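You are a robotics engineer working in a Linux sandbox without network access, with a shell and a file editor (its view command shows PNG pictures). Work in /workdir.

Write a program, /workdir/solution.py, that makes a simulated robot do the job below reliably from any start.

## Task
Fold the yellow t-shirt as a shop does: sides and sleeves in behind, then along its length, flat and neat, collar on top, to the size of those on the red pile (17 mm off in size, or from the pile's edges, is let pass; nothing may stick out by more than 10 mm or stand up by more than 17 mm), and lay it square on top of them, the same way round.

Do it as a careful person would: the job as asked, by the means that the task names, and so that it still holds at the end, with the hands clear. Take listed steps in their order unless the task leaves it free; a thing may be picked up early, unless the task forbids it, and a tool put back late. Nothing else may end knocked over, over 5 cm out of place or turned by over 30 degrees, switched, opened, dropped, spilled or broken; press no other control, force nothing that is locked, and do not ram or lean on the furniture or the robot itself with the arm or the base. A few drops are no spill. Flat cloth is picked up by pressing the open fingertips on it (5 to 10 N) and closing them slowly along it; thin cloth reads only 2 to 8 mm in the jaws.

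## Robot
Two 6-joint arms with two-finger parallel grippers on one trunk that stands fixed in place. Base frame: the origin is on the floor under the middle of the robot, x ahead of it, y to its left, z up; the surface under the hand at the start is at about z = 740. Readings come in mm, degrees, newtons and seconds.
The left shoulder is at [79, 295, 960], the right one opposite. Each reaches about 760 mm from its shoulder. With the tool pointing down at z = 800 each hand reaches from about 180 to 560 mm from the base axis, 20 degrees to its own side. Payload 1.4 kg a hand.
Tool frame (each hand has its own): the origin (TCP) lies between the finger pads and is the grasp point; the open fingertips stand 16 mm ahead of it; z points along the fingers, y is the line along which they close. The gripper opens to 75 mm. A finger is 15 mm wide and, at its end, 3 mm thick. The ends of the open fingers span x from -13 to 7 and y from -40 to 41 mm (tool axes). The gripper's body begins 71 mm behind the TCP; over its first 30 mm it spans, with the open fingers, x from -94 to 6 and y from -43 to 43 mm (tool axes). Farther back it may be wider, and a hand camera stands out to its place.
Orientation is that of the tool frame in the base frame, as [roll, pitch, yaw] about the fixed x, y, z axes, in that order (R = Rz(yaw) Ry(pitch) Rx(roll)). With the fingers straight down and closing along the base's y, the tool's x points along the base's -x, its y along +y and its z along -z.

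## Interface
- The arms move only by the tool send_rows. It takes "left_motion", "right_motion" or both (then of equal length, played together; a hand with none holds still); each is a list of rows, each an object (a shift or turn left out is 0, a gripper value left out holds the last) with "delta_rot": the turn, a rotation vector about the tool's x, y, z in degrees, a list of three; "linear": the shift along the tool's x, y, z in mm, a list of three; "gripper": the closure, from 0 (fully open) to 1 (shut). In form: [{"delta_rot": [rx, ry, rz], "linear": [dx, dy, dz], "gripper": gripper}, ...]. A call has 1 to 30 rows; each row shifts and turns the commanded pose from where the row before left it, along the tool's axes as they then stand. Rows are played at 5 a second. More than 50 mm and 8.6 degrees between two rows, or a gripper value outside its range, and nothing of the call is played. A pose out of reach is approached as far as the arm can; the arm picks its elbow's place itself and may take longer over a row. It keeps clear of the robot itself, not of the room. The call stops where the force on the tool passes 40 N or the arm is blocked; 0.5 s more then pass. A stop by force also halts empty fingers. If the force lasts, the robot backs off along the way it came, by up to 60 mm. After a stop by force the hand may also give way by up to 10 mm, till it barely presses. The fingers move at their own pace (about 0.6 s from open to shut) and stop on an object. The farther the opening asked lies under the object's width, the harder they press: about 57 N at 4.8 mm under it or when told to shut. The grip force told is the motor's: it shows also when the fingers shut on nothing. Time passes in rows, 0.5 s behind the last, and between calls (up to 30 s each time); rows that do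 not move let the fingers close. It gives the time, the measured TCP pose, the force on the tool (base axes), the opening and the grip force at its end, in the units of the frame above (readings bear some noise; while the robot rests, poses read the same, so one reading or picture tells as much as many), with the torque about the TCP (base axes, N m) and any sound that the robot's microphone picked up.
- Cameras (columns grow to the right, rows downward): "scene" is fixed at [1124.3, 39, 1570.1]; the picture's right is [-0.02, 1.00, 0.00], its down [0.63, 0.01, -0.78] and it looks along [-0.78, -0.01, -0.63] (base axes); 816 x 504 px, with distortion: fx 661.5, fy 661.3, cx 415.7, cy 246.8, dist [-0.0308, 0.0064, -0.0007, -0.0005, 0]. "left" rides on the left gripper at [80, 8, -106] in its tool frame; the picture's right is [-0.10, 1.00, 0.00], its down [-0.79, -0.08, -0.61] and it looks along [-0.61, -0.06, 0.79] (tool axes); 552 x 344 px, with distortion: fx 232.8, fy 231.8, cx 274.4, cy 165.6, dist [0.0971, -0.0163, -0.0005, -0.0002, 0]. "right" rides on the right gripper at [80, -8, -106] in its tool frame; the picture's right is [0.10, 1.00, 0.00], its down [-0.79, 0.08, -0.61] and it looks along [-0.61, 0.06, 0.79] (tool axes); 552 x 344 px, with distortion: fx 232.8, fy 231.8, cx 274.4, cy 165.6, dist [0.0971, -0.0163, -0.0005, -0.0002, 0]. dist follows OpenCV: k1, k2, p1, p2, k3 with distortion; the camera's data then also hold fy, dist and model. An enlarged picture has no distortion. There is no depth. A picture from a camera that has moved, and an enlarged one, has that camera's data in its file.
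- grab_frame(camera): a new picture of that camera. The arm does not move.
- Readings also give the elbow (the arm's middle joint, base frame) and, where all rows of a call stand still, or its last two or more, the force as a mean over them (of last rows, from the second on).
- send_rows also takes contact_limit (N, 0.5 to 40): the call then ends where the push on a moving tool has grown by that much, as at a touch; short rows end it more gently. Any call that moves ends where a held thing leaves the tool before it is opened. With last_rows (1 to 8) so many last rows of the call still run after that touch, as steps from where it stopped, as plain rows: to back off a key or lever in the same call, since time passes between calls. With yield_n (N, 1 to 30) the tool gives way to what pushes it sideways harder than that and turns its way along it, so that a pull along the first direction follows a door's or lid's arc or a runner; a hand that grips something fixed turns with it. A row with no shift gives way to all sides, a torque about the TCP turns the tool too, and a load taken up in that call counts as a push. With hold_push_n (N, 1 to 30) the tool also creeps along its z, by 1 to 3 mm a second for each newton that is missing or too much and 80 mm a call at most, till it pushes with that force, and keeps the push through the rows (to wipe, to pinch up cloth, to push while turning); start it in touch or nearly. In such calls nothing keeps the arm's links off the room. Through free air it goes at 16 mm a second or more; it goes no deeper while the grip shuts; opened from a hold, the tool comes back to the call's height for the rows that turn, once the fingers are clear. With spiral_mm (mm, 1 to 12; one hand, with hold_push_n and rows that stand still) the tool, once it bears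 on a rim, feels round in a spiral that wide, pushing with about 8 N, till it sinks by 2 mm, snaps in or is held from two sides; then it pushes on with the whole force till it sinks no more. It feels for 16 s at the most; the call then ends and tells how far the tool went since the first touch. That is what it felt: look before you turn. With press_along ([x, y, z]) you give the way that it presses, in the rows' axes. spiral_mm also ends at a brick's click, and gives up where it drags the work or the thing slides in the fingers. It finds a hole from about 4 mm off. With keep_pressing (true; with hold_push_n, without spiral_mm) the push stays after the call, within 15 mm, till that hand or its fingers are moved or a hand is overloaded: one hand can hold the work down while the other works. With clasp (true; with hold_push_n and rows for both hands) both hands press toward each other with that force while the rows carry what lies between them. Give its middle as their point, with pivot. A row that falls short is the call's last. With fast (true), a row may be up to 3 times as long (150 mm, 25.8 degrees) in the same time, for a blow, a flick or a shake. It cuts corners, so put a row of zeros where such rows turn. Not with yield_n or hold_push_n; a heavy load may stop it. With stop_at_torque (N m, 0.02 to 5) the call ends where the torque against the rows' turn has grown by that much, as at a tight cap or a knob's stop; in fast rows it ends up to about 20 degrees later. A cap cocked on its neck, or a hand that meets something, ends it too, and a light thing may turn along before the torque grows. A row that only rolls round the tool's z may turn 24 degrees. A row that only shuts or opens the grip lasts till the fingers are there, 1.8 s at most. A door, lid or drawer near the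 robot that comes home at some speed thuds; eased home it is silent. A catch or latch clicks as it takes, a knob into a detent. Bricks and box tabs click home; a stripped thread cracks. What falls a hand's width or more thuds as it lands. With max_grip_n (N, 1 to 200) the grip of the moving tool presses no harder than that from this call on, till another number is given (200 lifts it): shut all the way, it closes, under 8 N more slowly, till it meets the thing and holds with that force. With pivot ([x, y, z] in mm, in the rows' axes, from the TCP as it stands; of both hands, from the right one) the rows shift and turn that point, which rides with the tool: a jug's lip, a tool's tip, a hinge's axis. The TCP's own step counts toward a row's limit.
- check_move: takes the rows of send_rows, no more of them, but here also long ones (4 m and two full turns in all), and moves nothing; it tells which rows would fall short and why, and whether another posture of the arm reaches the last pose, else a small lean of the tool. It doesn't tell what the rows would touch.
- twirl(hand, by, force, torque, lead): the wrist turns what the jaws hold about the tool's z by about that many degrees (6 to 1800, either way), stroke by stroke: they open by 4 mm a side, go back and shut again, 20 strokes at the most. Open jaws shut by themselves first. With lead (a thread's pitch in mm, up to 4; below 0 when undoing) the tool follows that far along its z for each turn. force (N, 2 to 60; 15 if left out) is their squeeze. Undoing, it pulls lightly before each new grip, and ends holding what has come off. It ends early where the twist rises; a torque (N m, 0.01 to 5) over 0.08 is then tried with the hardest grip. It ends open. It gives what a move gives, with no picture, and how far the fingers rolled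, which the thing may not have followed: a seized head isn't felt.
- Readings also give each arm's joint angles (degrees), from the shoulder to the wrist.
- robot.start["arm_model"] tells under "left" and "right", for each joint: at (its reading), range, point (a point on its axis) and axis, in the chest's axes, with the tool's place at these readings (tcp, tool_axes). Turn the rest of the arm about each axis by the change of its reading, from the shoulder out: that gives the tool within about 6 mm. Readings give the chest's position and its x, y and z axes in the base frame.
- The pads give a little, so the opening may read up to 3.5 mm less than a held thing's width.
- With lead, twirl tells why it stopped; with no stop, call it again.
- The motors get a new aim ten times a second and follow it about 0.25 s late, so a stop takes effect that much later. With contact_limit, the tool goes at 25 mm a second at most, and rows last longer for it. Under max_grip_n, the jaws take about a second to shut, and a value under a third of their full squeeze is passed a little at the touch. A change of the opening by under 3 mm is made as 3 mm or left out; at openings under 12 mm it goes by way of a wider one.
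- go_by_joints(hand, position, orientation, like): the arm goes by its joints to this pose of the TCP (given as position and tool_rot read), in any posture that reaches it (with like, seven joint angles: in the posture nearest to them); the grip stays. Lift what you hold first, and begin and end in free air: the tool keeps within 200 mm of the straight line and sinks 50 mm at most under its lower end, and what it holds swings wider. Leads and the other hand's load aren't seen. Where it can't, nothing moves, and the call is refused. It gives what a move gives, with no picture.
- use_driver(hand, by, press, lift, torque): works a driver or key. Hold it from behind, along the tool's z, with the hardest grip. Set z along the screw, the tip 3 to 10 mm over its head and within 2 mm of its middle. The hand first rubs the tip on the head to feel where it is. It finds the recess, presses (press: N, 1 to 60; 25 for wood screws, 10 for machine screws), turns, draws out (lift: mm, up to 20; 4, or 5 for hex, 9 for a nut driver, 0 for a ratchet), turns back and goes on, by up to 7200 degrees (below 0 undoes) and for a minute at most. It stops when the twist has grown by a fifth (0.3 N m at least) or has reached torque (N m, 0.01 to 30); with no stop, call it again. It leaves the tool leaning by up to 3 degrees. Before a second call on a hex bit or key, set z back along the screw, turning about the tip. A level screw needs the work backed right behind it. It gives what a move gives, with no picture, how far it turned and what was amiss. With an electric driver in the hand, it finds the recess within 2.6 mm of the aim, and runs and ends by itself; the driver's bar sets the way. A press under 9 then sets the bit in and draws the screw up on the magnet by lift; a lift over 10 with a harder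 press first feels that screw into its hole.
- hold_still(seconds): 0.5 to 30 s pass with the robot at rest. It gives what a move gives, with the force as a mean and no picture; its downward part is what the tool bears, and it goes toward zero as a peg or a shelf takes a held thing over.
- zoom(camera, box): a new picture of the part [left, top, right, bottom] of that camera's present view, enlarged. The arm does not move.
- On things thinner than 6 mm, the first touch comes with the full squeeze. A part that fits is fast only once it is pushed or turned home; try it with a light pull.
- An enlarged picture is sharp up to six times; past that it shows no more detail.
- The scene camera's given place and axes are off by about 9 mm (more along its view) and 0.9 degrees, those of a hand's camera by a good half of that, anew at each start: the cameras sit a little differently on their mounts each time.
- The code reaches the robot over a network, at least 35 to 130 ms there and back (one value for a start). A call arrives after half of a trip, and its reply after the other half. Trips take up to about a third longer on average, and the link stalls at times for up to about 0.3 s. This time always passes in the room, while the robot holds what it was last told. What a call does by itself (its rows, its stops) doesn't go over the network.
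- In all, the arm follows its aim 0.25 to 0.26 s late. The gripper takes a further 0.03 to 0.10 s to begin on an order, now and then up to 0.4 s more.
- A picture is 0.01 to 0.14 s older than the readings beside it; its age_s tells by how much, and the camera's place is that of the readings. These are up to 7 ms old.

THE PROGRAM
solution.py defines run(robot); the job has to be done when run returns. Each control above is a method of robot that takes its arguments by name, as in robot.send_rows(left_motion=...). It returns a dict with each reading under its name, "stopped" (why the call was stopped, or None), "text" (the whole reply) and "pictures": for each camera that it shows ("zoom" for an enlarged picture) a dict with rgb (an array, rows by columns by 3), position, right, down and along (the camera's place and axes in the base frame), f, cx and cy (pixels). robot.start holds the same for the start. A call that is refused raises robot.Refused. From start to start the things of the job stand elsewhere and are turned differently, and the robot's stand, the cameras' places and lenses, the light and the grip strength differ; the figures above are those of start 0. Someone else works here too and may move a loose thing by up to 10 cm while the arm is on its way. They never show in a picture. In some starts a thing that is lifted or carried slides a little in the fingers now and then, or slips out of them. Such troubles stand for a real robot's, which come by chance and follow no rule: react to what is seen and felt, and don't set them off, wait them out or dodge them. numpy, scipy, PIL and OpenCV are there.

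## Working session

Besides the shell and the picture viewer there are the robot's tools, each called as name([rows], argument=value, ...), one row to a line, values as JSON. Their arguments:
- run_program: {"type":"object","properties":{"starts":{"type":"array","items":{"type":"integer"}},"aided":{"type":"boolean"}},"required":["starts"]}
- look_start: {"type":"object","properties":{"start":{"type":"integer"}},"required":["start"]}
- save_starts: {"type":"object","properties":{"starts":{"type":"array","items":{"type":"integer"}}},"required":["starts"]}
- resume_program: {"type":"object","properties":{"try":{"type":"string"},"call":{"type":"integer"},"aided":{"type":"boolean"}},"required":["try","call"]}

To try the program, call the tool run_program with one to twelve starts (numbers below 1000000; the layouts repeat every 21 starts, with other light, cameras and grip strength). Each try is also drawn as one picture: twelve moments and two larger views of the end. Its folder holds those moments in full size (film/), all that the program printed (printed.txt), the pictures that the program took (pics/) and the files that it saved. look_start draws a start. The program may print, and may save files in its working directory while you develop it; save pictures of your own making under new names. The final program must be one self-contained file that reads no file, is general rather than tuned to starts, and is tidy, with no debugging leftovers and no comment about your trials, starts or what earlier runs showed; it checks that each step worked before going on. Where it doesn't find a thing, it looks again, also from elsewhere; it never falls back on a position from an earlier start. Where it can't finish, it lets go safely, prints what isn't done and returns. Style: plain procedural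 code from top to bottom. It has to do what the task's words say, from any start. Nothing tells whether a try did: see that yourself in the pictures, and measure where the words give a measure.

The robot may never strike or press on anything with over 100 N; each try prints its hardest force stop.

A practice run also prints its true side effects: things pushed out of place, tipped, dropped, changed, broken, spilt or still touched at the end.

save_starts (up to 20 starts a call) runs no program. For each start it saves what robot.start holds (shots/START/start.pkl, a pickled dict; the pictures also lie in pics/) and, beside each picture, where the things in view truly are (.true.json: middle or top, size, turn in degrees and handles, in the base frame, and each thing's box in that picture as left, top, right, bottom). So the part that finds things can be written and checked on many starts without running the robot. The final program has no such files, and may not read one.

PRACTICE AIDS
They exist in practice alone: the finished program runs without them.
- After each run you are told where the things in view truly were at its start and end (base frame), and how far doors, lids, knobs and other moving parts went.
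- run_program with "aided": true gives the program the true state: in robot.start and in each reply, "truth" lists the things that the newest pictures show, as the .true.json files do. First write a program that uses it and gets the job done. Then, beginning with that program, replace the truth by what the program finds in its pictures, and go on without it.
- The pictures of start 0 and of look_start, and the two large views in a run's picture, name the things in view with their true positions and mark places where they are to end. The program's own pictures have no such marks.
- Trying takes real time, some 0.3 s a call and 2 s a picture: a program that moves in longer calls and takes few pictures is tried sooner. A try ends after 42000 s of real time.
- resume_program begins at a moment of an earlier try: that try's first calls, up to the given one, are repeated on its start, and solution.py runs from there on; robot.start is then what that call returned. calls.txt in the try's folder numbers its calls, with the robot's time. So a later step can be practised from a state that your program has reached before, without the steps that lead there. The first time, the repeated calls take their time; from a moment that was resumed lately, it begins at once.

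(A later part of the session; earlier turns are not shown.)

```bash
cd /workdir/dev; cat parts/p6_pile.py parts/p7_run.py hooks.py mock.py
```

```text
# ---------------------------------------------------------------- onto the pile

TRAIL = 190.0                                            # a pack drawn by a corner follows like a trailer this long
DRAG_LIFT = 90.0


def trailing(skew, distance):
    """What is left of the angle between a drawn pack and its straight way after some distance."""
    return 2 * np.degrees(np.arctan(np.tan(np.radians(wrap(skew)) / 2) * np.exp(-distance / TRAIL)))


def drag_ways(bot, hand, poses, grip, steers):
    """For a pack at each pose, the best bend in the way by which a hand draws it at `grip` onto the pile, and its cost.

    The last leg runs along the pile's diagonal, or off it by one of the angles `steers`.
    """
    last = bot.pile.pose[2] + bearing(grip)
    legs, steers = (x.ravel() for x in np.meshgrid(np.arange(270, 471, 25.0), steers))
    end = to_table(bot.pile.pose, grip)
    bends = end - legs[:, None] * heading(last + steers)
    starts = placed(poses, [grip])
    distance, way = length(bends - starts), bearing(bends - starts)
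    skew = wrap(poses[:, 2:] + bearing(grip) - way)
    at_bend = way + trailing(skew, distance)
    second_skew = wrap(at_bend - last - steers)
    error = steers + trailing(second_skew, legs)
    middles = (starts + bends) / 2 - length(grip) * heading(way + trailing(skew, distance / 2))[..., :]
    rooms = [730 - length(bends - bot.arms[hand].root[:2]), off_platform(bends) - 50, off_pile(bot, bends) + 10,
             lying_room(bot, middles) - 105, lying_room(bot, bends - length(grip) * heading(at_bend)) - 105,
             pinching_room(bot, hand, starts, poses[:, 2:] + bearing(grip)), 720 - length(end - bot.arms[hand].root[:2])]
    cost = (sum(ease(np.broadcast_to(room, skew.shape).ravel()) for room in rooms).reshape(skew.shape)
            + (skew / 55) ** 4 * np.minimum(distance / 40, 1) + (second_skew / 30) ** 2 + (distance + legs) / 500 + (steers / 12) ** 2)
    if np.ptp(steers):
        cost += error ** 2
    return bends[cost.argmin(1)], cost.min(1)


def drag_cost(bot, poses):
    grips = mirrored(np.array([-1, 1]) * (FOLDED / 2 - 15))
    return np.min([drag_ways(bot, hand, poses, grip, [0.0])[1] for hand in HANDS for grip in grips], 0)


def plan_drag(bot, pose, grips):
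    """The move that draws the pack by one of these corners up onto the pile."""
    ways = [(hand, grip, *(x[0] for x in drag_ways(bot, hand, pose[None], grip, np.arange(-25, 26, 1.0)))) for hand in HANDS for grip in grips]
    hand, grip, bend, cost = min(ways, key=lambda way: way[3])
    start, first = to_table(pose, grip), pose[2] + bearing(grip)
    end = to_table(bot.pile.pose, grip - 6 * unit(grip))
    leg, total = length(end - bend), length(end - bend) + length(bend - start)
    lifts = DRAG_LIFT * np.array([0.95, 0.7, 0.4, 0])
    to_go = np.r_[total, np.linspace(total - 10, 52, int(total / 45)), lifts ** 2 / (lifts + 130)]
    places = np.stack([np.interp(to_go, [0, leg, total], x) for x in zip(end, bend, start)], 1)
    heights = np.interp(to_go, [52, 160, 300, 380], [bot.pile.top + DRAG_LIFT, bot.pile.top + 63, bot.pile.top + 30, bot.table_z + 45])
    heights[:2], heights[-4:] = bot.table_z + np.array([0, 25]), bot.pile.top + 14 + 0.85 * lifts
    angles = [first]
    for step in np.diff(places, axis=0):
        angles.append(angles[-1] + trailing(angles[-1] - bearing(step), length(step)) - wrap(angles[-1] - bearing(step)))
    move = plan_move(bot, {hand: at_height(places, heights)}, {hand: first}, np.array(angles) - first, (25, 8))
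    move.kind, move.strain, move.speeds = "drag", move.strain + 1.5 * cost, 240
    move.follows = turn(2, bot.pile.pose[2] - pose[2])[:2, :2]
    return move


def hanging_pack(grips, size, level):
    """The pack as it hangs from two grips at its fold, to be laid on this level."""
    hang = size[0] / 2 - grips[:, 0].mean()
    return SimpleNamespace(span=length(grips[0] - grips[1]), hang=hang, run=hang + 30, level=level, slack=(25, 12), comb=0)


def lay_for(landings, grips):
    """Where the hands end when the pack, held at two grips at its fold, is turned over and laid at these poses."""
    return moved(landings, grips[:, 0].mean() + 4, -grips[:, 1].mean(), 180)


def turning_cost(bot, hands, poses, grips, lays):
    swing = swing_to(hands, poses[:, 2] + 90, lays, 1)
    return pinching_cost(bot, hands, poses, grips, 0) + (swing / 75) ** 2


def choose_landing(bot, pose, size, grips):
    """Where to lay the pack when it is turned over: on the pile if both hands reach that, else where it can be drawn there.

    Gives a few choices of hands, pose and level, the best first.
    """
    landings = all_poses(bot)
    lying = np.vstack([corners_of(size + 30), mirrored([size[0] / 2 + 40, 0]), mirrored([0, size[1] / 2 + 15])])
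    landings = landings[lying_room(bot, placed(landings, lying)).min(1) > 0]
    near = landings[length(landings[:, :2] - bot.pile.pose[:2]) < 450]
    drag_start = near[np.argmin(drag_cost(bot, near) + np.min([length(near[:, :2] - arm.root[:2]) for arm in bot.arms.values()], 0) / 100)]
    options = []
    for hands in (HANDS, HANDS[::-1]):
        for poses, level in ((bot.pile.pose[None], bot.pile.top), (landings, bot.table_z)):
            cost = laying_cost(bot, hands, lay_for(poses, grips), 1, hanging_pack(grips, size, level))
            poses, cost = poses[cost < 5], cost[cost < 5]
            if len(poses) and dev_direct(level > bot.table_z):  #DEV
                cost += np.minimum(turning_cost(bot, hands, pose[None], grips, lay_for(poses, grips)), 3)
                if level == bot.table_z:
                    sliding = 4 + length(poses[:, :2] - drag_start[:2]) / 200 + np.abs(wrap(poses[:, 2] - drag_start[2])) / 20
                    drags = drag_cost(bot, poses)
                    cost += 2 + np.where(drags < 4, drags, sliding)
                options += [(cost[i], hands, poses[i], level) for i in best_few(poses, cost, 3)]
    return [option[1:] for option in sorted(options, key=lambda option: option[0])]


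def plan_turn_over(bot, pose, size, grips, hands, landing, level):
    move = plan_lay(bot, hands, to_table(pose, grips), [pose[2]] * 2, lay_for(landing, grips), 1, hanging_pack(grips, size, level),
                    to_table(pose, [size[0] / 2 - 60, 0]))
    move.kind, move.follows = "turn over", (turn(2, landing[2]) * [1, -1, 1] @ turn(2, -pose[2]))[:2, :2]
    return move


def turn_over(bot, pose):
    """Lift the pack at its fold and lay it collar up; gives the pose and the level at which it lies."""
    bot.misses = 0
    for _ in range(8):
        shirt, pose, size = find_folded(bot, pose, FOLDED, 12)
        find_pile(bot, to_table(bot.pile.pose, corners_of(bot.pile.size + 40)))
        grips = grips_near(shirt, pose, corners_of(size)[1:3], 17 + 3 * bot.misses)
        for hands, landing, level in choose_landing(bot, pose, size, grips):
            easy_start = np.array([480 + 0.0, 0, landing[2] + 180])
            if min(plan_turn_over(bot, at, size, grips, hands, landing, level).strain for at in (pose, easy_start)) < EASY + 3:
                break
        dev_say("landing", hands, landing, level)  #DEV
        move, pose = try_move(bot, shirt, pose, lambda poses: turning_cost(bot, hands, poses, grips, lay_for(landing, grips)),
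                              lambda pose: plan_turn_over(bot, pose, size, grips, hands, landing, level))
        if move:
            return landing, level
    raise Spoilt("the folded shirt is not turned collar up")


def drag_onto_pile(bot, pose):
    bot.misses = 0
    for _ in range(8):
        shirt, pose, size = find_folded(bot, pose, FOLDED, 12)
        grips = grips_near(shirt, pose, corners_of(size)[1:3], 15 + 3 * bot.misses)
        move, pose = try_move(bot, shirt, pose, lambda poses: drag_cost(bot, poses), lambda pose: plan_drag(bot, pose, grips))
        if move:
            return
    raise Spoilt("the folded shirt is not on the pile")


def plan_nudge(bot, shirt, pose, size):
    """The short pull at its rim that brings the pack most nearly square on the pile; None if none helps."""
    corners = corners_of(size)
    wanted = from_table(pose, to_table(bot.pile.pose, corners)) - corners
    pulls = np.mgrid[-60:61:2, -60:61:2].reshape(2, -1).T.astype(float)
    options = []
    for grip in grips_near(shirt, pose, np.vstack([corners, (corners + np.roll(corners, 1, 0)) / 2]), 15):
        turns = (grip[0] * pulls[:, 1] - grip[1] * pulls[:, 0]) / (80 ** 2 + length(grip) ** 2)
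        left = wanted - pulls[:, None] - turns[:, None, None] * ((corners - grip)[:, ::-1] * [-1, 1])
        errors = np.sqrt((left ** 2).sum(-1).mean(1)) + 1000 * (unit(pulls) @ unit(grip) < 0.25)
        best = errors.argmin()
        options.append((errors[best] + 3 * (grip[0] > 50), grip, pulls[best], np.degrees(turns[best])))
    for error, grip, pull, swing in sorted(options, key=lambda option: option[0]):
        if error < 0.8 * np.sqrt((wanted ** 2).sum(1).mean()):
            start, end = to_table(pose, [grip, grip + pull])
            share = np.array([0, 0, 0.3, 0.7, 1, 1])
            track = at_height(start + share[:, None] * (end - start), bot.pile.top + np.array([0, 16, 24, 24, 20, 14]))
            move = easiest(plan_move(bot, {hand: track}, {hand: pose[2] + bearing(grip)}, swing * share, (35, 10)) for hand in HANDS)
            move.kind, move.follows, move.speeds = "nudge", np.eye(2), 120
            dev_say("nudge", grip, pull, "left %.1f" % error, "strain %.1f" % move.strain)  #DEV
            if move.strain < 2 * EASY:
                return move


def square_on_pile(bot):
    """Nudge the pack till it lies square on the pile; gives by how much its edges are still off."""
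    for attempt in range(4):
        shirt, pose, size = find_folded(bot, bot.pile.pose, FOLDED, 54)
        off = np.abs(from_table(bot.pile.pose, to_table(pose, corners_of(size))) - corners_of(size)).max()
        dev_say("ON PILE", from_table(bot.pile.pose, pose[:2]), "turn %.1f" % wrap(pose[2] - bot.pile.pose[2]), "size", size, "off %.1f" % off)  #DEV
        move = off > 8 and attempt < 3 and plan_nudge(bot, shirt, pose, size)
        if not move:
            return off
        carry_out(bot, move)
# ---------------------------------------------------------------- the job

def do_job(bot):
    survey(bot)
    find_pile(bot)
    for _ in range(3):
        try:
            pose, level = turn_over(bot, fold(bot, *spread(bot)))
            if level < bot.pile.top:
                drag_onto_pile(bot, pose)
            square_on_pile(bot)
            return
        except Spoilt as reason:
            dev_spoilt(bot, reason)  #DEV
            failure = reason
    raise failure


def run(robot):
    bot = wake(robot)
    try:
        do_job(bot)
    except GiveUp as reason:
        print("Not done:", reason)
    travel(bot, dict.fromkeys(HANDS, PARKED), FULL_OPENING)
# ================= development hooks
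import os, sys, time, pickle, traceback
sys.path.insert(0,'/workdir/dev')
from rec import Rec
np.set_printoptions(precision=1,suppress=True,linewidth=220)
try: START=int(os.getcwd().split('start')[-1].split('_')[0])
except Exception: START=0
DEV=SimpleNamespace(last='heap',marks=[],t0=time.time(),limit=100*60,peeks=True,spoilt=0)
def dev_say(*a): print(*a,flush=True)
def _things(bot,name): return [t for t in (getattr(bot.robot,'truth',None) or []) if name in t['name']]
def slim(bot):
    return {k:v for k,v in vars(bot).items() if k in('errors','arms','scene_errors','table','table_z','pile','mounts','casts','fingertips')}|{'lenses':{h:{k:v for k,v in l.items() if k!='rgb'} for h,l in bot.lenses.items()}}
def dev_pile(bot): print('PILE',bot.pile.pose,bot.pile.size,[(t['centre'],t['yaw']) for t in _things(bot,'red')])
def dev_look(bot,shirt,height):
    bot.robot.note('look',what=DEV.last,bot=slim(bot),views=[{a:b for a,b in vars(v).items() if a not in('masks','rgb')} for v in shirt.views],outline=shirt.outline,truth=bot.robot.truth,marks=DEV.marks,height=height)
    y=_things(bot,'yellow'); print(f'LOOK #{bot.robot.n} after {DEV.last} t={(time.time()-DEV.t0)/60:.0f}min area',len(shirt.points)*4,'views',len(shirt.views),{k:y[0][k] for k in('centre','top_z')} if y else None,flush=True)
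    DEV.marks=[]
    if time.time()-DEV.t0>DEV.limit: raise GiveUp('dev time limit')
def dev_neck(bot,pose):
    y=_things(bot,'yellow'); return ('neck',from_table(pose,y[0]['neck'][:2])) if y else ''
def dev_truth_face(bot,pose):
    y=_things(bot,'yellow')
    if not y: return None
    c=from_table(pose,np.array(y[0]['own_corners'])[:,:2])[:,1]; return bool(c[3]>c[2])
def dev_face(bot,pose,picture):
    face=dev_truth_face(bot,pose); bot.robot.note('collar',picture=picture.astype('f2'),face=face,pose=pose,after=DEV.last,neck=dev_neck(bot,pose)); print('FACE up' if face else 'FACE down'); return face
def dev_move(bot,move):
    DEV.last=getattr(move,'kind','slide'); slide=DEV.last=='slide'
    P={h:tip_pose(bot.arms[h],p[[0,-1 if slide else -3]]) for h,p in move.paths.items()}; DEV.marks=[p for t,_ in P.values() for p in t]
    print('MOVE',DEV.last,'strain %.1f'%move.strain,'cost %.1f'%getattr(move,'cost',0),getattr(move,'lay',getattr(move,'goal','')),*[f"{h} {t[0]}->{t[1]} jaws {bearing(T[:,:,1])} lean {np.degrees(np.arccos(-T[:,2,2]))}" for h,(t,T) in P.items()],flush=True)
    bot.robot.note('move',kind=DEV.last,paths=move.paths)
def dev_note(bot,what,move):
    i={'missed':0,'got':0,'slid':-1}.get(what,-3)
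    print('  ',what,*[f"{h} {tip_now(bot,h)-tip_pose(bot.arms[h],p[i])[0]} w{bot.reply[h+'_gripper_width']}" for h,p in move.paths.items()],bot.reply['stopped'] or '',flush=True)
    if what in('missed','lost'): DEV.last+=' '+what; print(bot.reply['text'][:400])
    if what in('laid','lost','missed','slid') and DEV.peeks:
        dev_peek(bot,np.mean([tip_now(bot,h) for h in move.paths],0),260,f'{DEV.last} {what}')
def dev_peek(bot,point,half,tag):
    lens=bot.robot.start['pictures']['scene']; v=SimpleNamespace(camera='scene',nudge=np.zeros(3),told=told_pose(lens)); W,H=816,504
    C,A=camera_pose(bot,v); c=pixels_of(lens,(point-C)@A); r=lens['f']*half/length(point-C)*np.array([1,H/W]); c=np.clip(c,r,[W,H]-r)
    try: bot.robot.zoom(camera='scene',box=np.clip(np.r_[c-r,c+r],0,[W,H,W,H]).astype(int).tolist()); bot.robot.note('peek',tag=tag)
    except Exception as e: print('peek',e)
def dev_folded(bot,shirt,pose,size):
    out=off_box(from_table(pose,shirt.outline),-size/2,size/2); print('FOLDED',pose,size,'out %.1f in %.1f'%(out.max(),out.min()),dev_neck(bot,pose)); bot.robot.note('box',pose=pose,size=size)
def dev_spoilt(bot,reason):
    print('SPOILT',reason); DEV.spoilt+=1
def dev_shoulder(s):
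    y=V.shoulder; return np.array([np.interp(y,HALF_SHIRT[2:6,1],HALF_SHIRT[2:6,0]),y])
def dev_direct(on_pile): return V.direct or not on_pile
V=SimpleNamespace(shoulder=[115,138,160][START%3],direct=(START//3)%2==0)
_run=run
def run(robot):
    print(V)
    try: _run(Rec(robot))
    except Exception: traceback.print_exc(file=sys.stdout)
    print('END cpu',time.process_time(),'min',(time.time()-DEV.t0)/60); print(' '*3000)
"""Kinematic mock: the cloth does what is meant."""
import sys,io,contextlib,os; os.environ['OPENBLAS_NUM_THREADS']='1'
import lib
from lib import *
from t_feas import fake,blob,lay as LAY
S=pickle.load(open('/workdir/dev/setA.pkl','rb'))
diag=shape_of(np.unpackbits(S[45]['patch']).reshape(MAP_SHAPE)>0).outline
a,b=diag[diag[:,1].argmax()],diag[diag[:,1].argmin()]
DIAG=from_table(np.r_[(a+b)/2,bearing(a-b)+90],diag)   # cuff at +y
class Robot:
    Refused=RuntimeError; truth=[]; n=0
    def __init__(s):
        s.pose={h:tip_pose(AS_TOLD[h],PARKED) for h in HANDS}; s.pose={h:(t+T@TIP_TO_TCP,T) for h,(t,T) in s.pose.items()}; s.w=dict.fromkeys(HANDS,75.); s.gap=1e3; s.low=1e3; s.rows=0
    def note(s,*a,**k): pass
    def reply(s):
        d=dict(stopped=None,text='')
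        for h,(p,T) in s.pose.items(): d[h+'_position']=p; d[h+'_tool_rot']=Rotation.from_matrix(T).as_euler('xyz',degrees=True); d[h+'_gripper_width']=s.w[h]
        return d
    def send_rows(s,fast=False,**k):
        for i in range(len(next(iter(k.values())))):
            for key,rows in k.items():
                h=key[:-7]; p,T=s.pose[h]; r=rows[i]; s.pose[h]=p+T@r['linear'],T@twist(r['delta_rot'])
                assert length(np.array(r['linear']))<=(150 if fast else 50) and length(np.array(r['delta_rot']))<=(25.8 if fast else 8.6)
                if 'gripper' in r: s.w[h]=max(3,75*(1-r['gripper']))
            B=[arm_balls(AS_TOLD[h],read_joints(s.reply(),h)) for h in HANDS]; g=room_between(*B); l=min(room_around(x,740) for x in B); s.rows+=1
            who='<'.join(f.name for f in traceback.extract_stack()[-4:-2][::-1])+f'[{i}]'
            if l<-12 and 'let_go' in who: print('LOW',l,i,[(read_joints(s.reply(),h),tip_pose(AS_TOLD[h],read_joints(s.reply(),h))[0]) for h in HANDS])
            if g<s.gap: s.gap,s.gw=g,who
            if l<s.low and 'pinch' not in who: s.low,s.lw=l,who+('P' if min(room_around(x,0) for x in B)<=l else 'T')
        return s.reply()
def one(start,face):
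    bot=fake(start); bot.robot=R=Robot(); bot.reply=R.reply(); bot.aim={h:PARKED.copy() for h in HANDS}; bot.aim_lost=set(); lib.DEV.peeks=False
    lib.V.shoulder=138; lib.V.direct=True
    W=SimpleNamespace(poly=np.array(LAY[start]['yellow'][:2])+110*heading(np.arange(0,360,40.)),face=face,pose=None,log=[])
    LO={h:lookouts(h) for h in HANDS}; rng=np.random.default_rng(start)
    def find_shirt(bot,near=None,height=3):
        travel(bot,{h:LO[h][rng.integers(2000)] for h in HANDS},75); return blob(W.poly)
    lib.find_shirt=find_shirt; lib.survey=lambda b:0; lib.find_pile=lambda b,n=None:0; lib.shows_front=lambda b,p:W.face
    def log(kind,move):
        W.log.append(f"{kind}{'' if W.pose is None else '@%.0f'%wrap(W.pose[2])}:{move.strain:.0f}"+(f'!gap{R.gap:.0f}:{R.gw}' if R.gap<19 else '')+(f'!low{R.low:.0f}:{R.lw}' if R.low<-3 else '')); R.gap=R.low=1e3
    def carry(bot,move):
        CARRY(bot,move); tips=[tip_pose(bot.arms[h],p[[0,-3]])[0][:,:2] for h,p in move.paths.items()]; k=move.kind
        if k=='line': W.poly=to_table(move.lay,[[15,0],[-200,70],[-480,0],[-200,-70]]); W.pose=None
        if k in('ends','shoulders'): side=np.sign(from_table(move.lay,tips[0][1])[1])
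        if k=='ends': W.poly=to_table(move.lay,DIAG*[1,side])
        if k=='shoulders': W.pose=moved(move.lay,54+rng.normal()*5,rng.normal()*5,rng.normal()*2); W.own=SHIRT_CORNERS.copy(); W.face=W.face==(side>0)
        if k=='side': sd=np.sign(from_table(W.pose,tips[0][0])[1]); W.own=np.vstack([between(a,b,30) for a,b in zip(W.own,np.roll(W.own,-1,0))])[::3 if len(W.own)<50 else 30]; W.own=W.own[sd*W.own[:,1]<94]; i=np.argmax(length(W.own-np.roll(W.own,1,0))); W.own=np.insert(W.own,i,[[-20,94],[-430,94]] if sd>0 else [[-430,-94],[-20,-94]],0)
        if k=='length': W.pose=moved(W.pose,-113); W.own=corners_of(FOLDED)
        if k=='turn over': W.pose=moved(move.lay,-92,0,180)
        if k=='drag': W.pose=moved(bot.pile.pose,8,-9,4)
        if k=='nudge': W.pose=bot.pile.pose
        if W.pose is not None: W.poly=to_table(W.pose,W.own)
        log(k,move); return True
    def sl(bot,move):
        SLIDE(bot,move); W.pose=np.r_[move.goal[:2]+(W.pose[:2]-W.cur[:2])@turn(2,move.goal[2]-W.cur[2])[:2,:2].T,move.goal[2]+W.pose[2]-W.cur[2]]; W.poly=to_table(W.pose,W.own); log('SLIDE',move)
    def mw(bot,shirt,pose,*a): W.cur=pose; return MW(bot,shirt,pose,*a)
    lib.carry_out=carry; lib.slide=sl; lib.make_way=mw
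    def spoilt(bot,r): raise GiveUp('spoilt '+str(r))
    lib.dev_spoilt=spoilt; t=time.process_time()
    try: lib.do_job(bot)
    except GiveUp as e: W.log.append('FAIL '+str(e))
    except Exception: W.log.append('ERR '+traceback.format_exc())
    return f"{start} {'up' if face else 'dn'} {time.process_time()-t:.0f}s "+' '.join(W.log)
CARRY,SLIDE,MW=lib.carry_out,lib.slide,lib.make_way
def quiet(a):
    with contextlib.redirect_stdout(io.StringIO()) as f: r=one(*a)
    open(f'/tmp/mock_{a[0]}_{a[1]}.txt','w').write(f.getvalue()); return r
if __name__=='__main__':
    from multiprocessing import Pool
    jobs=[(int(a.rstrip('ud')),f) for a in sys.argv[1:] for f in {'u':[True],'d':[False]}.get(a[-1],[True,False])]
    with Pool(2) as p:
        for r in p.imap(quiet,jobs): print(r,flush=True)
```

```bash
cd /workdir/dev; cat sets.py mk16.py show.py; cat x3.py | head -120; ls /workdir /workdir/*/ | head -100
```

```text
from dbg import *
def getset(n): return pickle.load(open('/workdir/dev/set%s.pkl'%n,'rb'))
def blob(tips):
    p=np.zeros(MAP_SHAPE,'u1'); cv2.fillPoly(p,[np.round((np.array(tips)-MAP_ORIGIN)/CELL)[:,::-1].astype(np.int32)],1); return shape_of(p>0)
def pic(s,lines=(),dots=(),truth=True):
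    im=cv2.imdecode(s['im'],1); px=lambda p:top_px(np.array(p),s['centre'],700,1.4)
    if truth and s['truth']:
        for p,col in zip(s['truth']['own_corners']+[s['truth']['neck']],[(0,0,255),(0,200,255),(255,0,0),(255,0,255),(255,255,255)]): cv2.circle(im,tuple(px(p).tolist()),5,col,1,cv2.LINE_AA)
    for l in lines: cv2.polylines(im,[px(l)],False,(0,0,0),1,cv2.LINE_AA)
    for p in dots: cv2.circle(im,tuple(px(p).tolist()),5,(0,0,0),-1,cv2.LINE_AA)
    return im
def tag(s): return f"{s['run'].split('start')[1]}#{s['n']} {s['what']}"
from show import *
import glob
S=[]
for r in sorted(glob.glob('/workdir/runs/%s_*'%sys.argv[1]),key=lambda r:int(r.split('start')[1])):
    r=os.path.basename(r); moves=[(e[0],e[2]) for e in load('/workdir/runs/'+r) if e[1]=='note:move']
    for name,bot,views,k in looks(r):
        y=[t for t in k.get('truth') or [] if 'yellow' in t['name']]
        o=k['outline']; c=(o.max(0)+o.min(0))/2
        S.append(dict(run=r,n=k['n'],what=name,outline=o,marks=k['marks'],truth=y[0] if y else None,centre=c,bot=vars(bot),
            im=cv2.imencode('.jpg',top_view(bot,[v for v in views if v.camera!='scene'],c,700,1.4,740+k['height']))[1]))
pickle.dump(S,open('/workdir/dev/set%s.pkl'%sys.argv[1],'wb')); print(len(S))
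"""show.py run [starts] : top-down pictures of all kept looks"""
from dbg import *
import glob,os
def draw(name,bot,views,k,size=760,res=2.0,centre=None):
    o=k['outline']; c=(o.max(0)+o.min(0))/2 if centre is None else centre
    im=top_view(bot,[v for v in views if v.camera!='scene'] ,c,size,res).copy()
    for t in k.get('truth') or []:
        if 'yellow' in t['name'] and 'own_corners' in t:
            for p,col in zip(t['own_corners']+[t['neck']],[(0,0,255),(0,200,255),(255,0,0),(255,0,255),(255,255,255)]):
                cv2.circle(im,tuple(top_px(np.array(p),c,size,res).tolist()),3,col,1,cv2.LINE_AA)
    for line in k.get('lines',[]): cv2.polylines(im,[top_px(np.array(line),c,size,res)],False,(0,0,0),1,cv2.LINE_AA)
    for p in k.get('marks',[]): cv2.drawMarker(im,tuple(top_px(np.array(p),c,size,res).tolist()),(0,0,0),cv2.MARKER_CROSS,7)
    return im
if __name__=='__main__':
    ims=[];lab=[]; opt=dict(a.split('=') for a in sys.argv[2:] if '=' in a); S=[a for a in sys.argv[2:] if '=' not in a]
    runs=[r for a in sys.argv[1].split(',') for r in ([f'{a}_start{s}' for s in S] or sorted((os.path.basename(p) for p in glob.glob(f'/workdir/runs/{a}_*')),key=lambda r:int(r.split('start')[1].split('_')[0])))]
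    for r in runs:
        for name,bot,views,k in eval('looks(r)[%s]'%opt.get('k',':')):
            ims.append(draw(name,bot,views,k,int(opt.get('size',700)),float(opt.get('res',2.2)))); lab.append(f"{r.split('start')[1]} #{k['n']} {name}")
    sheet(ims,'/workdir/view/a.png',int(opt.get('cols',6)),labels=lab)
import os; os.environ["OPENBLAS_NUM_THREADS"]="1"
import sys; sys.path.insert(0,'/workdir/dev')
from dbg import *
def look(bot,name,near,height=3,**k):
    s=find_shirt(bot,near,height); keep(bot.robot,bot,name,s,**k); return s
def true_face(bot,pose):
    c=np.array(things(bot.robot,'yellow')[0]['own_corners'])[:,:2]
    y=from_table(pose,c)[:,1]
    return bool(y[3]>y[2])
def collar_zoom(bot,pose,tag):
    pts=at_height(to_table(pose,[[x,y] for x in (10,-90) for y in (-80,80)]),bot.table_z+3)
    for again in range(2):
        qual={h:sight_quality(bot,h,joints_now(bot,h)[None],pts).min() for h in HANDS}; h=max(qual,key=qual.get)
        if qual[h]>0.6 or again: break
        look_at(bot,pts[:,:2],[])
    v=snap(bot,h); C,A=camera_pose(bot,v); px=pixels_of(v.lens,(pts-C)@A)
    box=np.clip(np.r_[px.min(0)-4,px.max(0)+4],0,[551,343,551,343]).astype(int).tolist()
    try: p=bot.robot.zoom(camera=h,box=box)['pictures']['zoom']
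    except Exception as e: print('zoom',e); return
    bot.robot.note('collar',bot=slim(bot),hand=h,q=v.q,pose=pose,face=true_face(bot,pose),tag=tag)
def do(bot,move,name,inward=None,mirror=False):
    print('MOVE',name,'strain %.1f'%move.strain,'cost',getattr(move,'cost',None),getattr(move,'lay',''),{h:(tip_pose(bot.arms[h],move.starts[h])[0],tip_pose(bot.arms[h],move.paths[h][-1])[0]) for h in move.paths})
    ok=pinch(bot,move.starts,move.opening,inward)
    for h in move.paths:
        bot.robot.grab_frame(camera=h); off=tip_now(bot,h)-tip_pose(bot.arms[h],move.starts[h])[0]; print('  got',h,off)
        if mirror:
            off[2]=0; w=np.r_[move.way,0]; shift=off-2*w*(off@w); n=len(move.paths[h])
            move.paths[h]=shifted(bot,h,move.paths[h],off+(shift-off)*np.linspace(0,1,n+1)[1:,None])
    if ok:
        n=len(move.paths[h]); cuts={'side':[0,7,14,n],'carry':[0,4,11,14,n]}.get(name,[0,n//2,n]); sp=np.broadcast_to(move.speeds,n)
        for a,b in zip(cuts,cuts[1:]):
            if b>a and ok:
                ok=play(bot,{h:p[a:b] for h,p in move.paths.items()},speed=sp[a:b]) and all(holding(bot,h) for h in move.paths)
                bot.robot.grab_frame(camera='scene')
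        for h in move.paths: bot.robot.grab_frame(camera=h); print('  laid',h,tip_now(bot,h)-tip_pose(bot.arms[h],move.paths[h][-1])[0])
    let_go(bot,move.paths); print('  carried',ok)
    return ok
def inside(pose,x0,x1,half): return to_table(pose,np.mgrid[x0:x1:15,-half:half+1:15].reshape(2,-1).T)
def spread(bot,V):
    shirt=look(bot,'heap',None,8); last=None; kind=None
    for step in range(9):
        move=None
        if kind=='side':
            pose,share=match_rim(shirt,SHIRT_RIM[:,1]*last.side>-40) if last.folds else match_rim(shirt,RIM_X<1)
            print('FLAT',pose,share,'planned',last.pose,'folds',last.folds)
            bot.robot.note('flat',pose=pose,share=share)
            if share>0.62:
                collar_zoom(bot,pose,'flat')
                if last.folds: return shirt,pose,[last.side]
                if not true_face(bot,pose): return shirt,pose,[-last.side,last.side]
        if kind in('ends','side') or step>0 and len(shirt.points)*4>85000:
            top,ts=match_rim(shirt,TOP_RIM); hem,hs=match_rim(shirt,HEM_RIM); cov=covered(shirt,inside(top,-170,-45,120))
            print('MATCH top %.2f cov %.2f hem %.2f'%(ts,cov,hs))
            for pose,good in sorted([(top,ts-0.42 if cov>0.9 else -1),(hem,hs-0.72)],key=lambda x:-x[1]):
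                if good<0 or move: continue
                collar_zoom(bot,pose,'top' if pose is top else 'hem'); opts=[]
                for side in (1,-1):
                    tips=[tip_near(shirt,to_table(pose,p*[1,side]),r) for p,r in ((SLEEVE_TIP,50),(HEM_CORNER,70))]
                    print(' tips',side,tips)
                    if all(t is not None for t in tips) and 265<length(tips[0]-tips[1])<385:
                        PINCH.across=V.across; opts.append(plan_by_side(bot,shirt,tips,side,true_face(bot,pose))); PINCH.across=0
                opts=[m for m in opts if m]
                if opts: move=min(opts,key=lambda m:m.cost); new='side'
        if not move and kind=='draw':
            x=from_table(last.lay,shirt.outline)[:,0]; ends=[shirt.outline[x.argmax()],shirt.outline[x.argmin()]]
            ends=[e if (t:=tip_near(shirt,e,25)) is None else t for e in ends]; print('LINE',length(ends[0]-ends[1]))
            if length(ends[0]-ends[1])>435: move=plan_by_ends(bot,shirt,ends); new='ends'
        if not move:
            blunt=cloth_around(shirt,40)+np.maximum(25-np.max([pinching_room(bot,h,shirt.outline) for h in HANDS],0),0)/100
            if kind=='draw': blunt+=0.001*(from_table(last.lay,shirt.outline)[:,0]-x.min())
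            if kind is None:
                pose,share=match_rim(shirt,CUFF_RIM); blunt+=0.004*np.min([length(shirt.outline-c) for c in to_table(pose,HALF_SHIRT[5:7])],0)
            move=plan_draw_out(bot,grip_at_tip(shirt,shirt.outline[blunt.argmin()])); new='draw'
        ok=do(bot,move,new); last=move; kind=new if ok else 'failed'
        shirt=look(bot,f'{new} {ok}',move.lying if ok else shirt.outline,6 if new=='draw' else 3,marks=[tip_pose(bot.arms[h],move.paths[h][-1])[0] for h in move.paths],lines=[to_table(move.pose,SHIRT_CORNERS)] if new=='side' else [])
    raise GiveUp('not spread')
@guarded
def run(robot):
    v=[1,2,4,5,6,7,8,9,10,12,15,18].index(start_no()%21)
    V=SimpleNamespace(back=v%2==1,cuff=['anchor','across','plain'][v%3],small=(v//2)%2==1,collar_over=v in(3,4,10),across=90 if v in(2,5,8,11) else 0); print(V)
    bot=wake(robot); bot.fold_back=V.back; survey(bot); find_pile(bot); print('PILE',bot.pile,things(robot,'red'))
    shirt,pose,sides=spread(bot,V)
    opening,inset=(26,12) if V.small else (36,17)
    for side in sides:
        line=np.r_[to_table(pose,[0,side*FOLDED[1]/2]),pose[2]]
        if side==sides[-1]:
            edge=straight_edge(shirt,pose,-side); print('EDGE',None if edge is None else (from_table(pose,edge[:2]),from_table(pose,to_table(edge,[-430,0]))))
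            if edge is not None and abs(edge[2]-pose[2])<5: line=np.r_[to_table(edge,[0,side*FOLDED[1]]),edge[2]]
        cuff=to_table(pose,[-149,222*side]); near=shirt.outline[length(shirt.outline-cuff).argmin()]
        inward=unit(shirt.points[length(shirt.points-near)<35].mean(0)-near); grip=near+inset*inward; print('CUFF',length(near-cuff))
        anchor=V.cuff=='anchor'; ref=grip+inward*(opening/2-2) if anchor else grip
        end=to_table(line,from_table(line,grip)*[1,-1]+[0,8*side])
        move=plan_pull(bot,[(grip,bearing(inward)+90*(V.cuff=='across'))],[end]); move.opening=opening
        ok=do(bot,move,'sleeve',inward if anchor else None,True)
        shirt=look(bot,f'sleeve {V.cuff} {opening}',shirt.outline,7,lines=[to_table(pose,SHIRT_CORNERS),to_table(line,[[0,0],[-430,0]])],marks=[grip,end])
    strip,size=measure_folded(shirt,np.r_[to_table(pose,[-215,0]),pose[2]]); print('STRIP',strip,size)
    top=np.r_[to_table(strip,[size[0]/2,0]),strip[2]]; F=FOLDED[0]+5
    if V.collar_over: a=-16-inset; b=-2*F-a
    else: a=inset-size[0]; b=-2*F-a
    grip,end=to_table(top,[[a,0],[b,0]])
    move=plan_pull(bot,[(grip,top[2])],[end],20); move.opening=opening
    ok=do(bot,move,'length',move.way if V.cuff!='plain' else None,True)
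    shirt=look(bot,f'length {V.collar_over}',shirt.outline,10,lines=[to_table(top,[[0,92],[-222,92],[-222,-92],[0,-92]])],marks=[grip,end])
    guess=np.r_[to_table(top,[-333,0]),top[2]+180] if V.collar_over else np.r_[to_table(top,[-111,0]),top[2]]
    pack,size=measure_folded(shirt,guess); print('PACK',pack,size)
    fold=np.r_[to_table(pack,[-size[0]/2,0]),pack[2]]
    aim=np.r_[to_table(bot.pile.pose,[-size[0]/2,0]),bot.pile.pose[2]]
    move=plan_onto_pile(bot,fold,not V.collar_over,aim)
    ok=do(bot,move,'carry')
    box=to_table(bot.pile.pose,bot.pile.size/2*[[1,1],[1,-1],[-1,-1],[-1,1],[1,1]])
    shirt=look(bot,'placed',box,52,lines=[box],marks=[tip_pose(bot.arms[h],move.paths[h][-1])[0] for h in move.paths])
    pack,size=measure_folded(shirt,bot.pile.pose); print('PLACED',from_table(bot.pile.pose,pack[:2]),pack[2]-bot.pile.pose[2],size,things(robot,'red'))
/workdir:
dev
pics
runs
shots
solution.py
start0
view

/workdir/dev/:
__pycache__
both.sh
build.py
cal0.py
cal1.py
cal2.py
dbg.py
ex.py
hooks.py
kin.py
layouts.pkl
lib.py
mk16.py
mkset.py
mock.py
mot0.py
parts
parts_old1
parts_old2
peeks.py
py
rec.py
set016.pkl
setA.pkl
sets.py
sheet.py
show.py
t_carry.py
t_close.py
t_cuff.py
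t_drag.py
t_face.py
t_feas.py
t_fric.py
t_gap.py
t_lay.py
t_match.py
t_pile.py
t_plan.py
t_pose.py
t_rec.py
t_scene.py
t_set.py
t_track.py
t_x3.py
t_x4.py
t_x5.py
v.py
vis0.py
x1.py
x2.py
x3.py
x4.py
x5.py

/workdir/pics/:

/workdir/runs/:
004_start0
005_start0
005_start2
005_start30
005_start33
006_start0
006_start1
006_start11
006_start13
006_start14
006_start16
006_start17
006_start19
006_start20
006_start3
006_start4
006_start5
007_start1
007_start10
007_start12
007_start15
007_start18
007_start2
007_start4
007_start5
007_start6
007_start7
007_start8
007_start9
008_start1
009_start1
010_start1
```

View /workdir/start0/pics/000_scene.png

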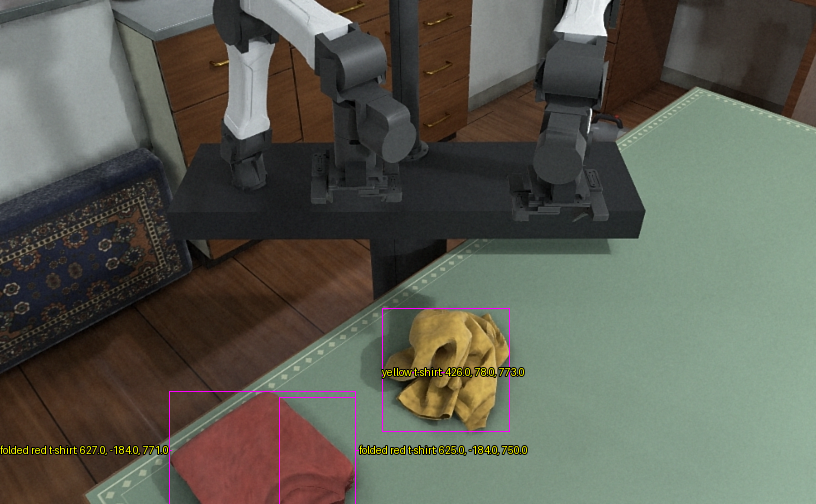

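```bash
cd /workdir/dev; ls /workdir/runs | grep 016; ./py show.py 016 0 2 4 cols=9 size=700 res=3.2; cp ../view/a.png ../view/c1.png; ./py show.py 016 5 6 7 cols=9 size=700 res=3.2; cp ../view/a.png ../view/c2.png;  ./py show.py 016 8 9 10 cols=9 size=700 res=3.2; cp ../view/a.png ../view/c3.png;  ./py show.py 016 12 16 20 cols=9 size=700 res=3.2; cp ../view/a.png ../view/c4.png
```

```text
016_start0
016_start10
016_start12
016_start16
016_start2
016_start20
016_start4
016_start5
016_start6
016_start7
016_start8
016_start9
```

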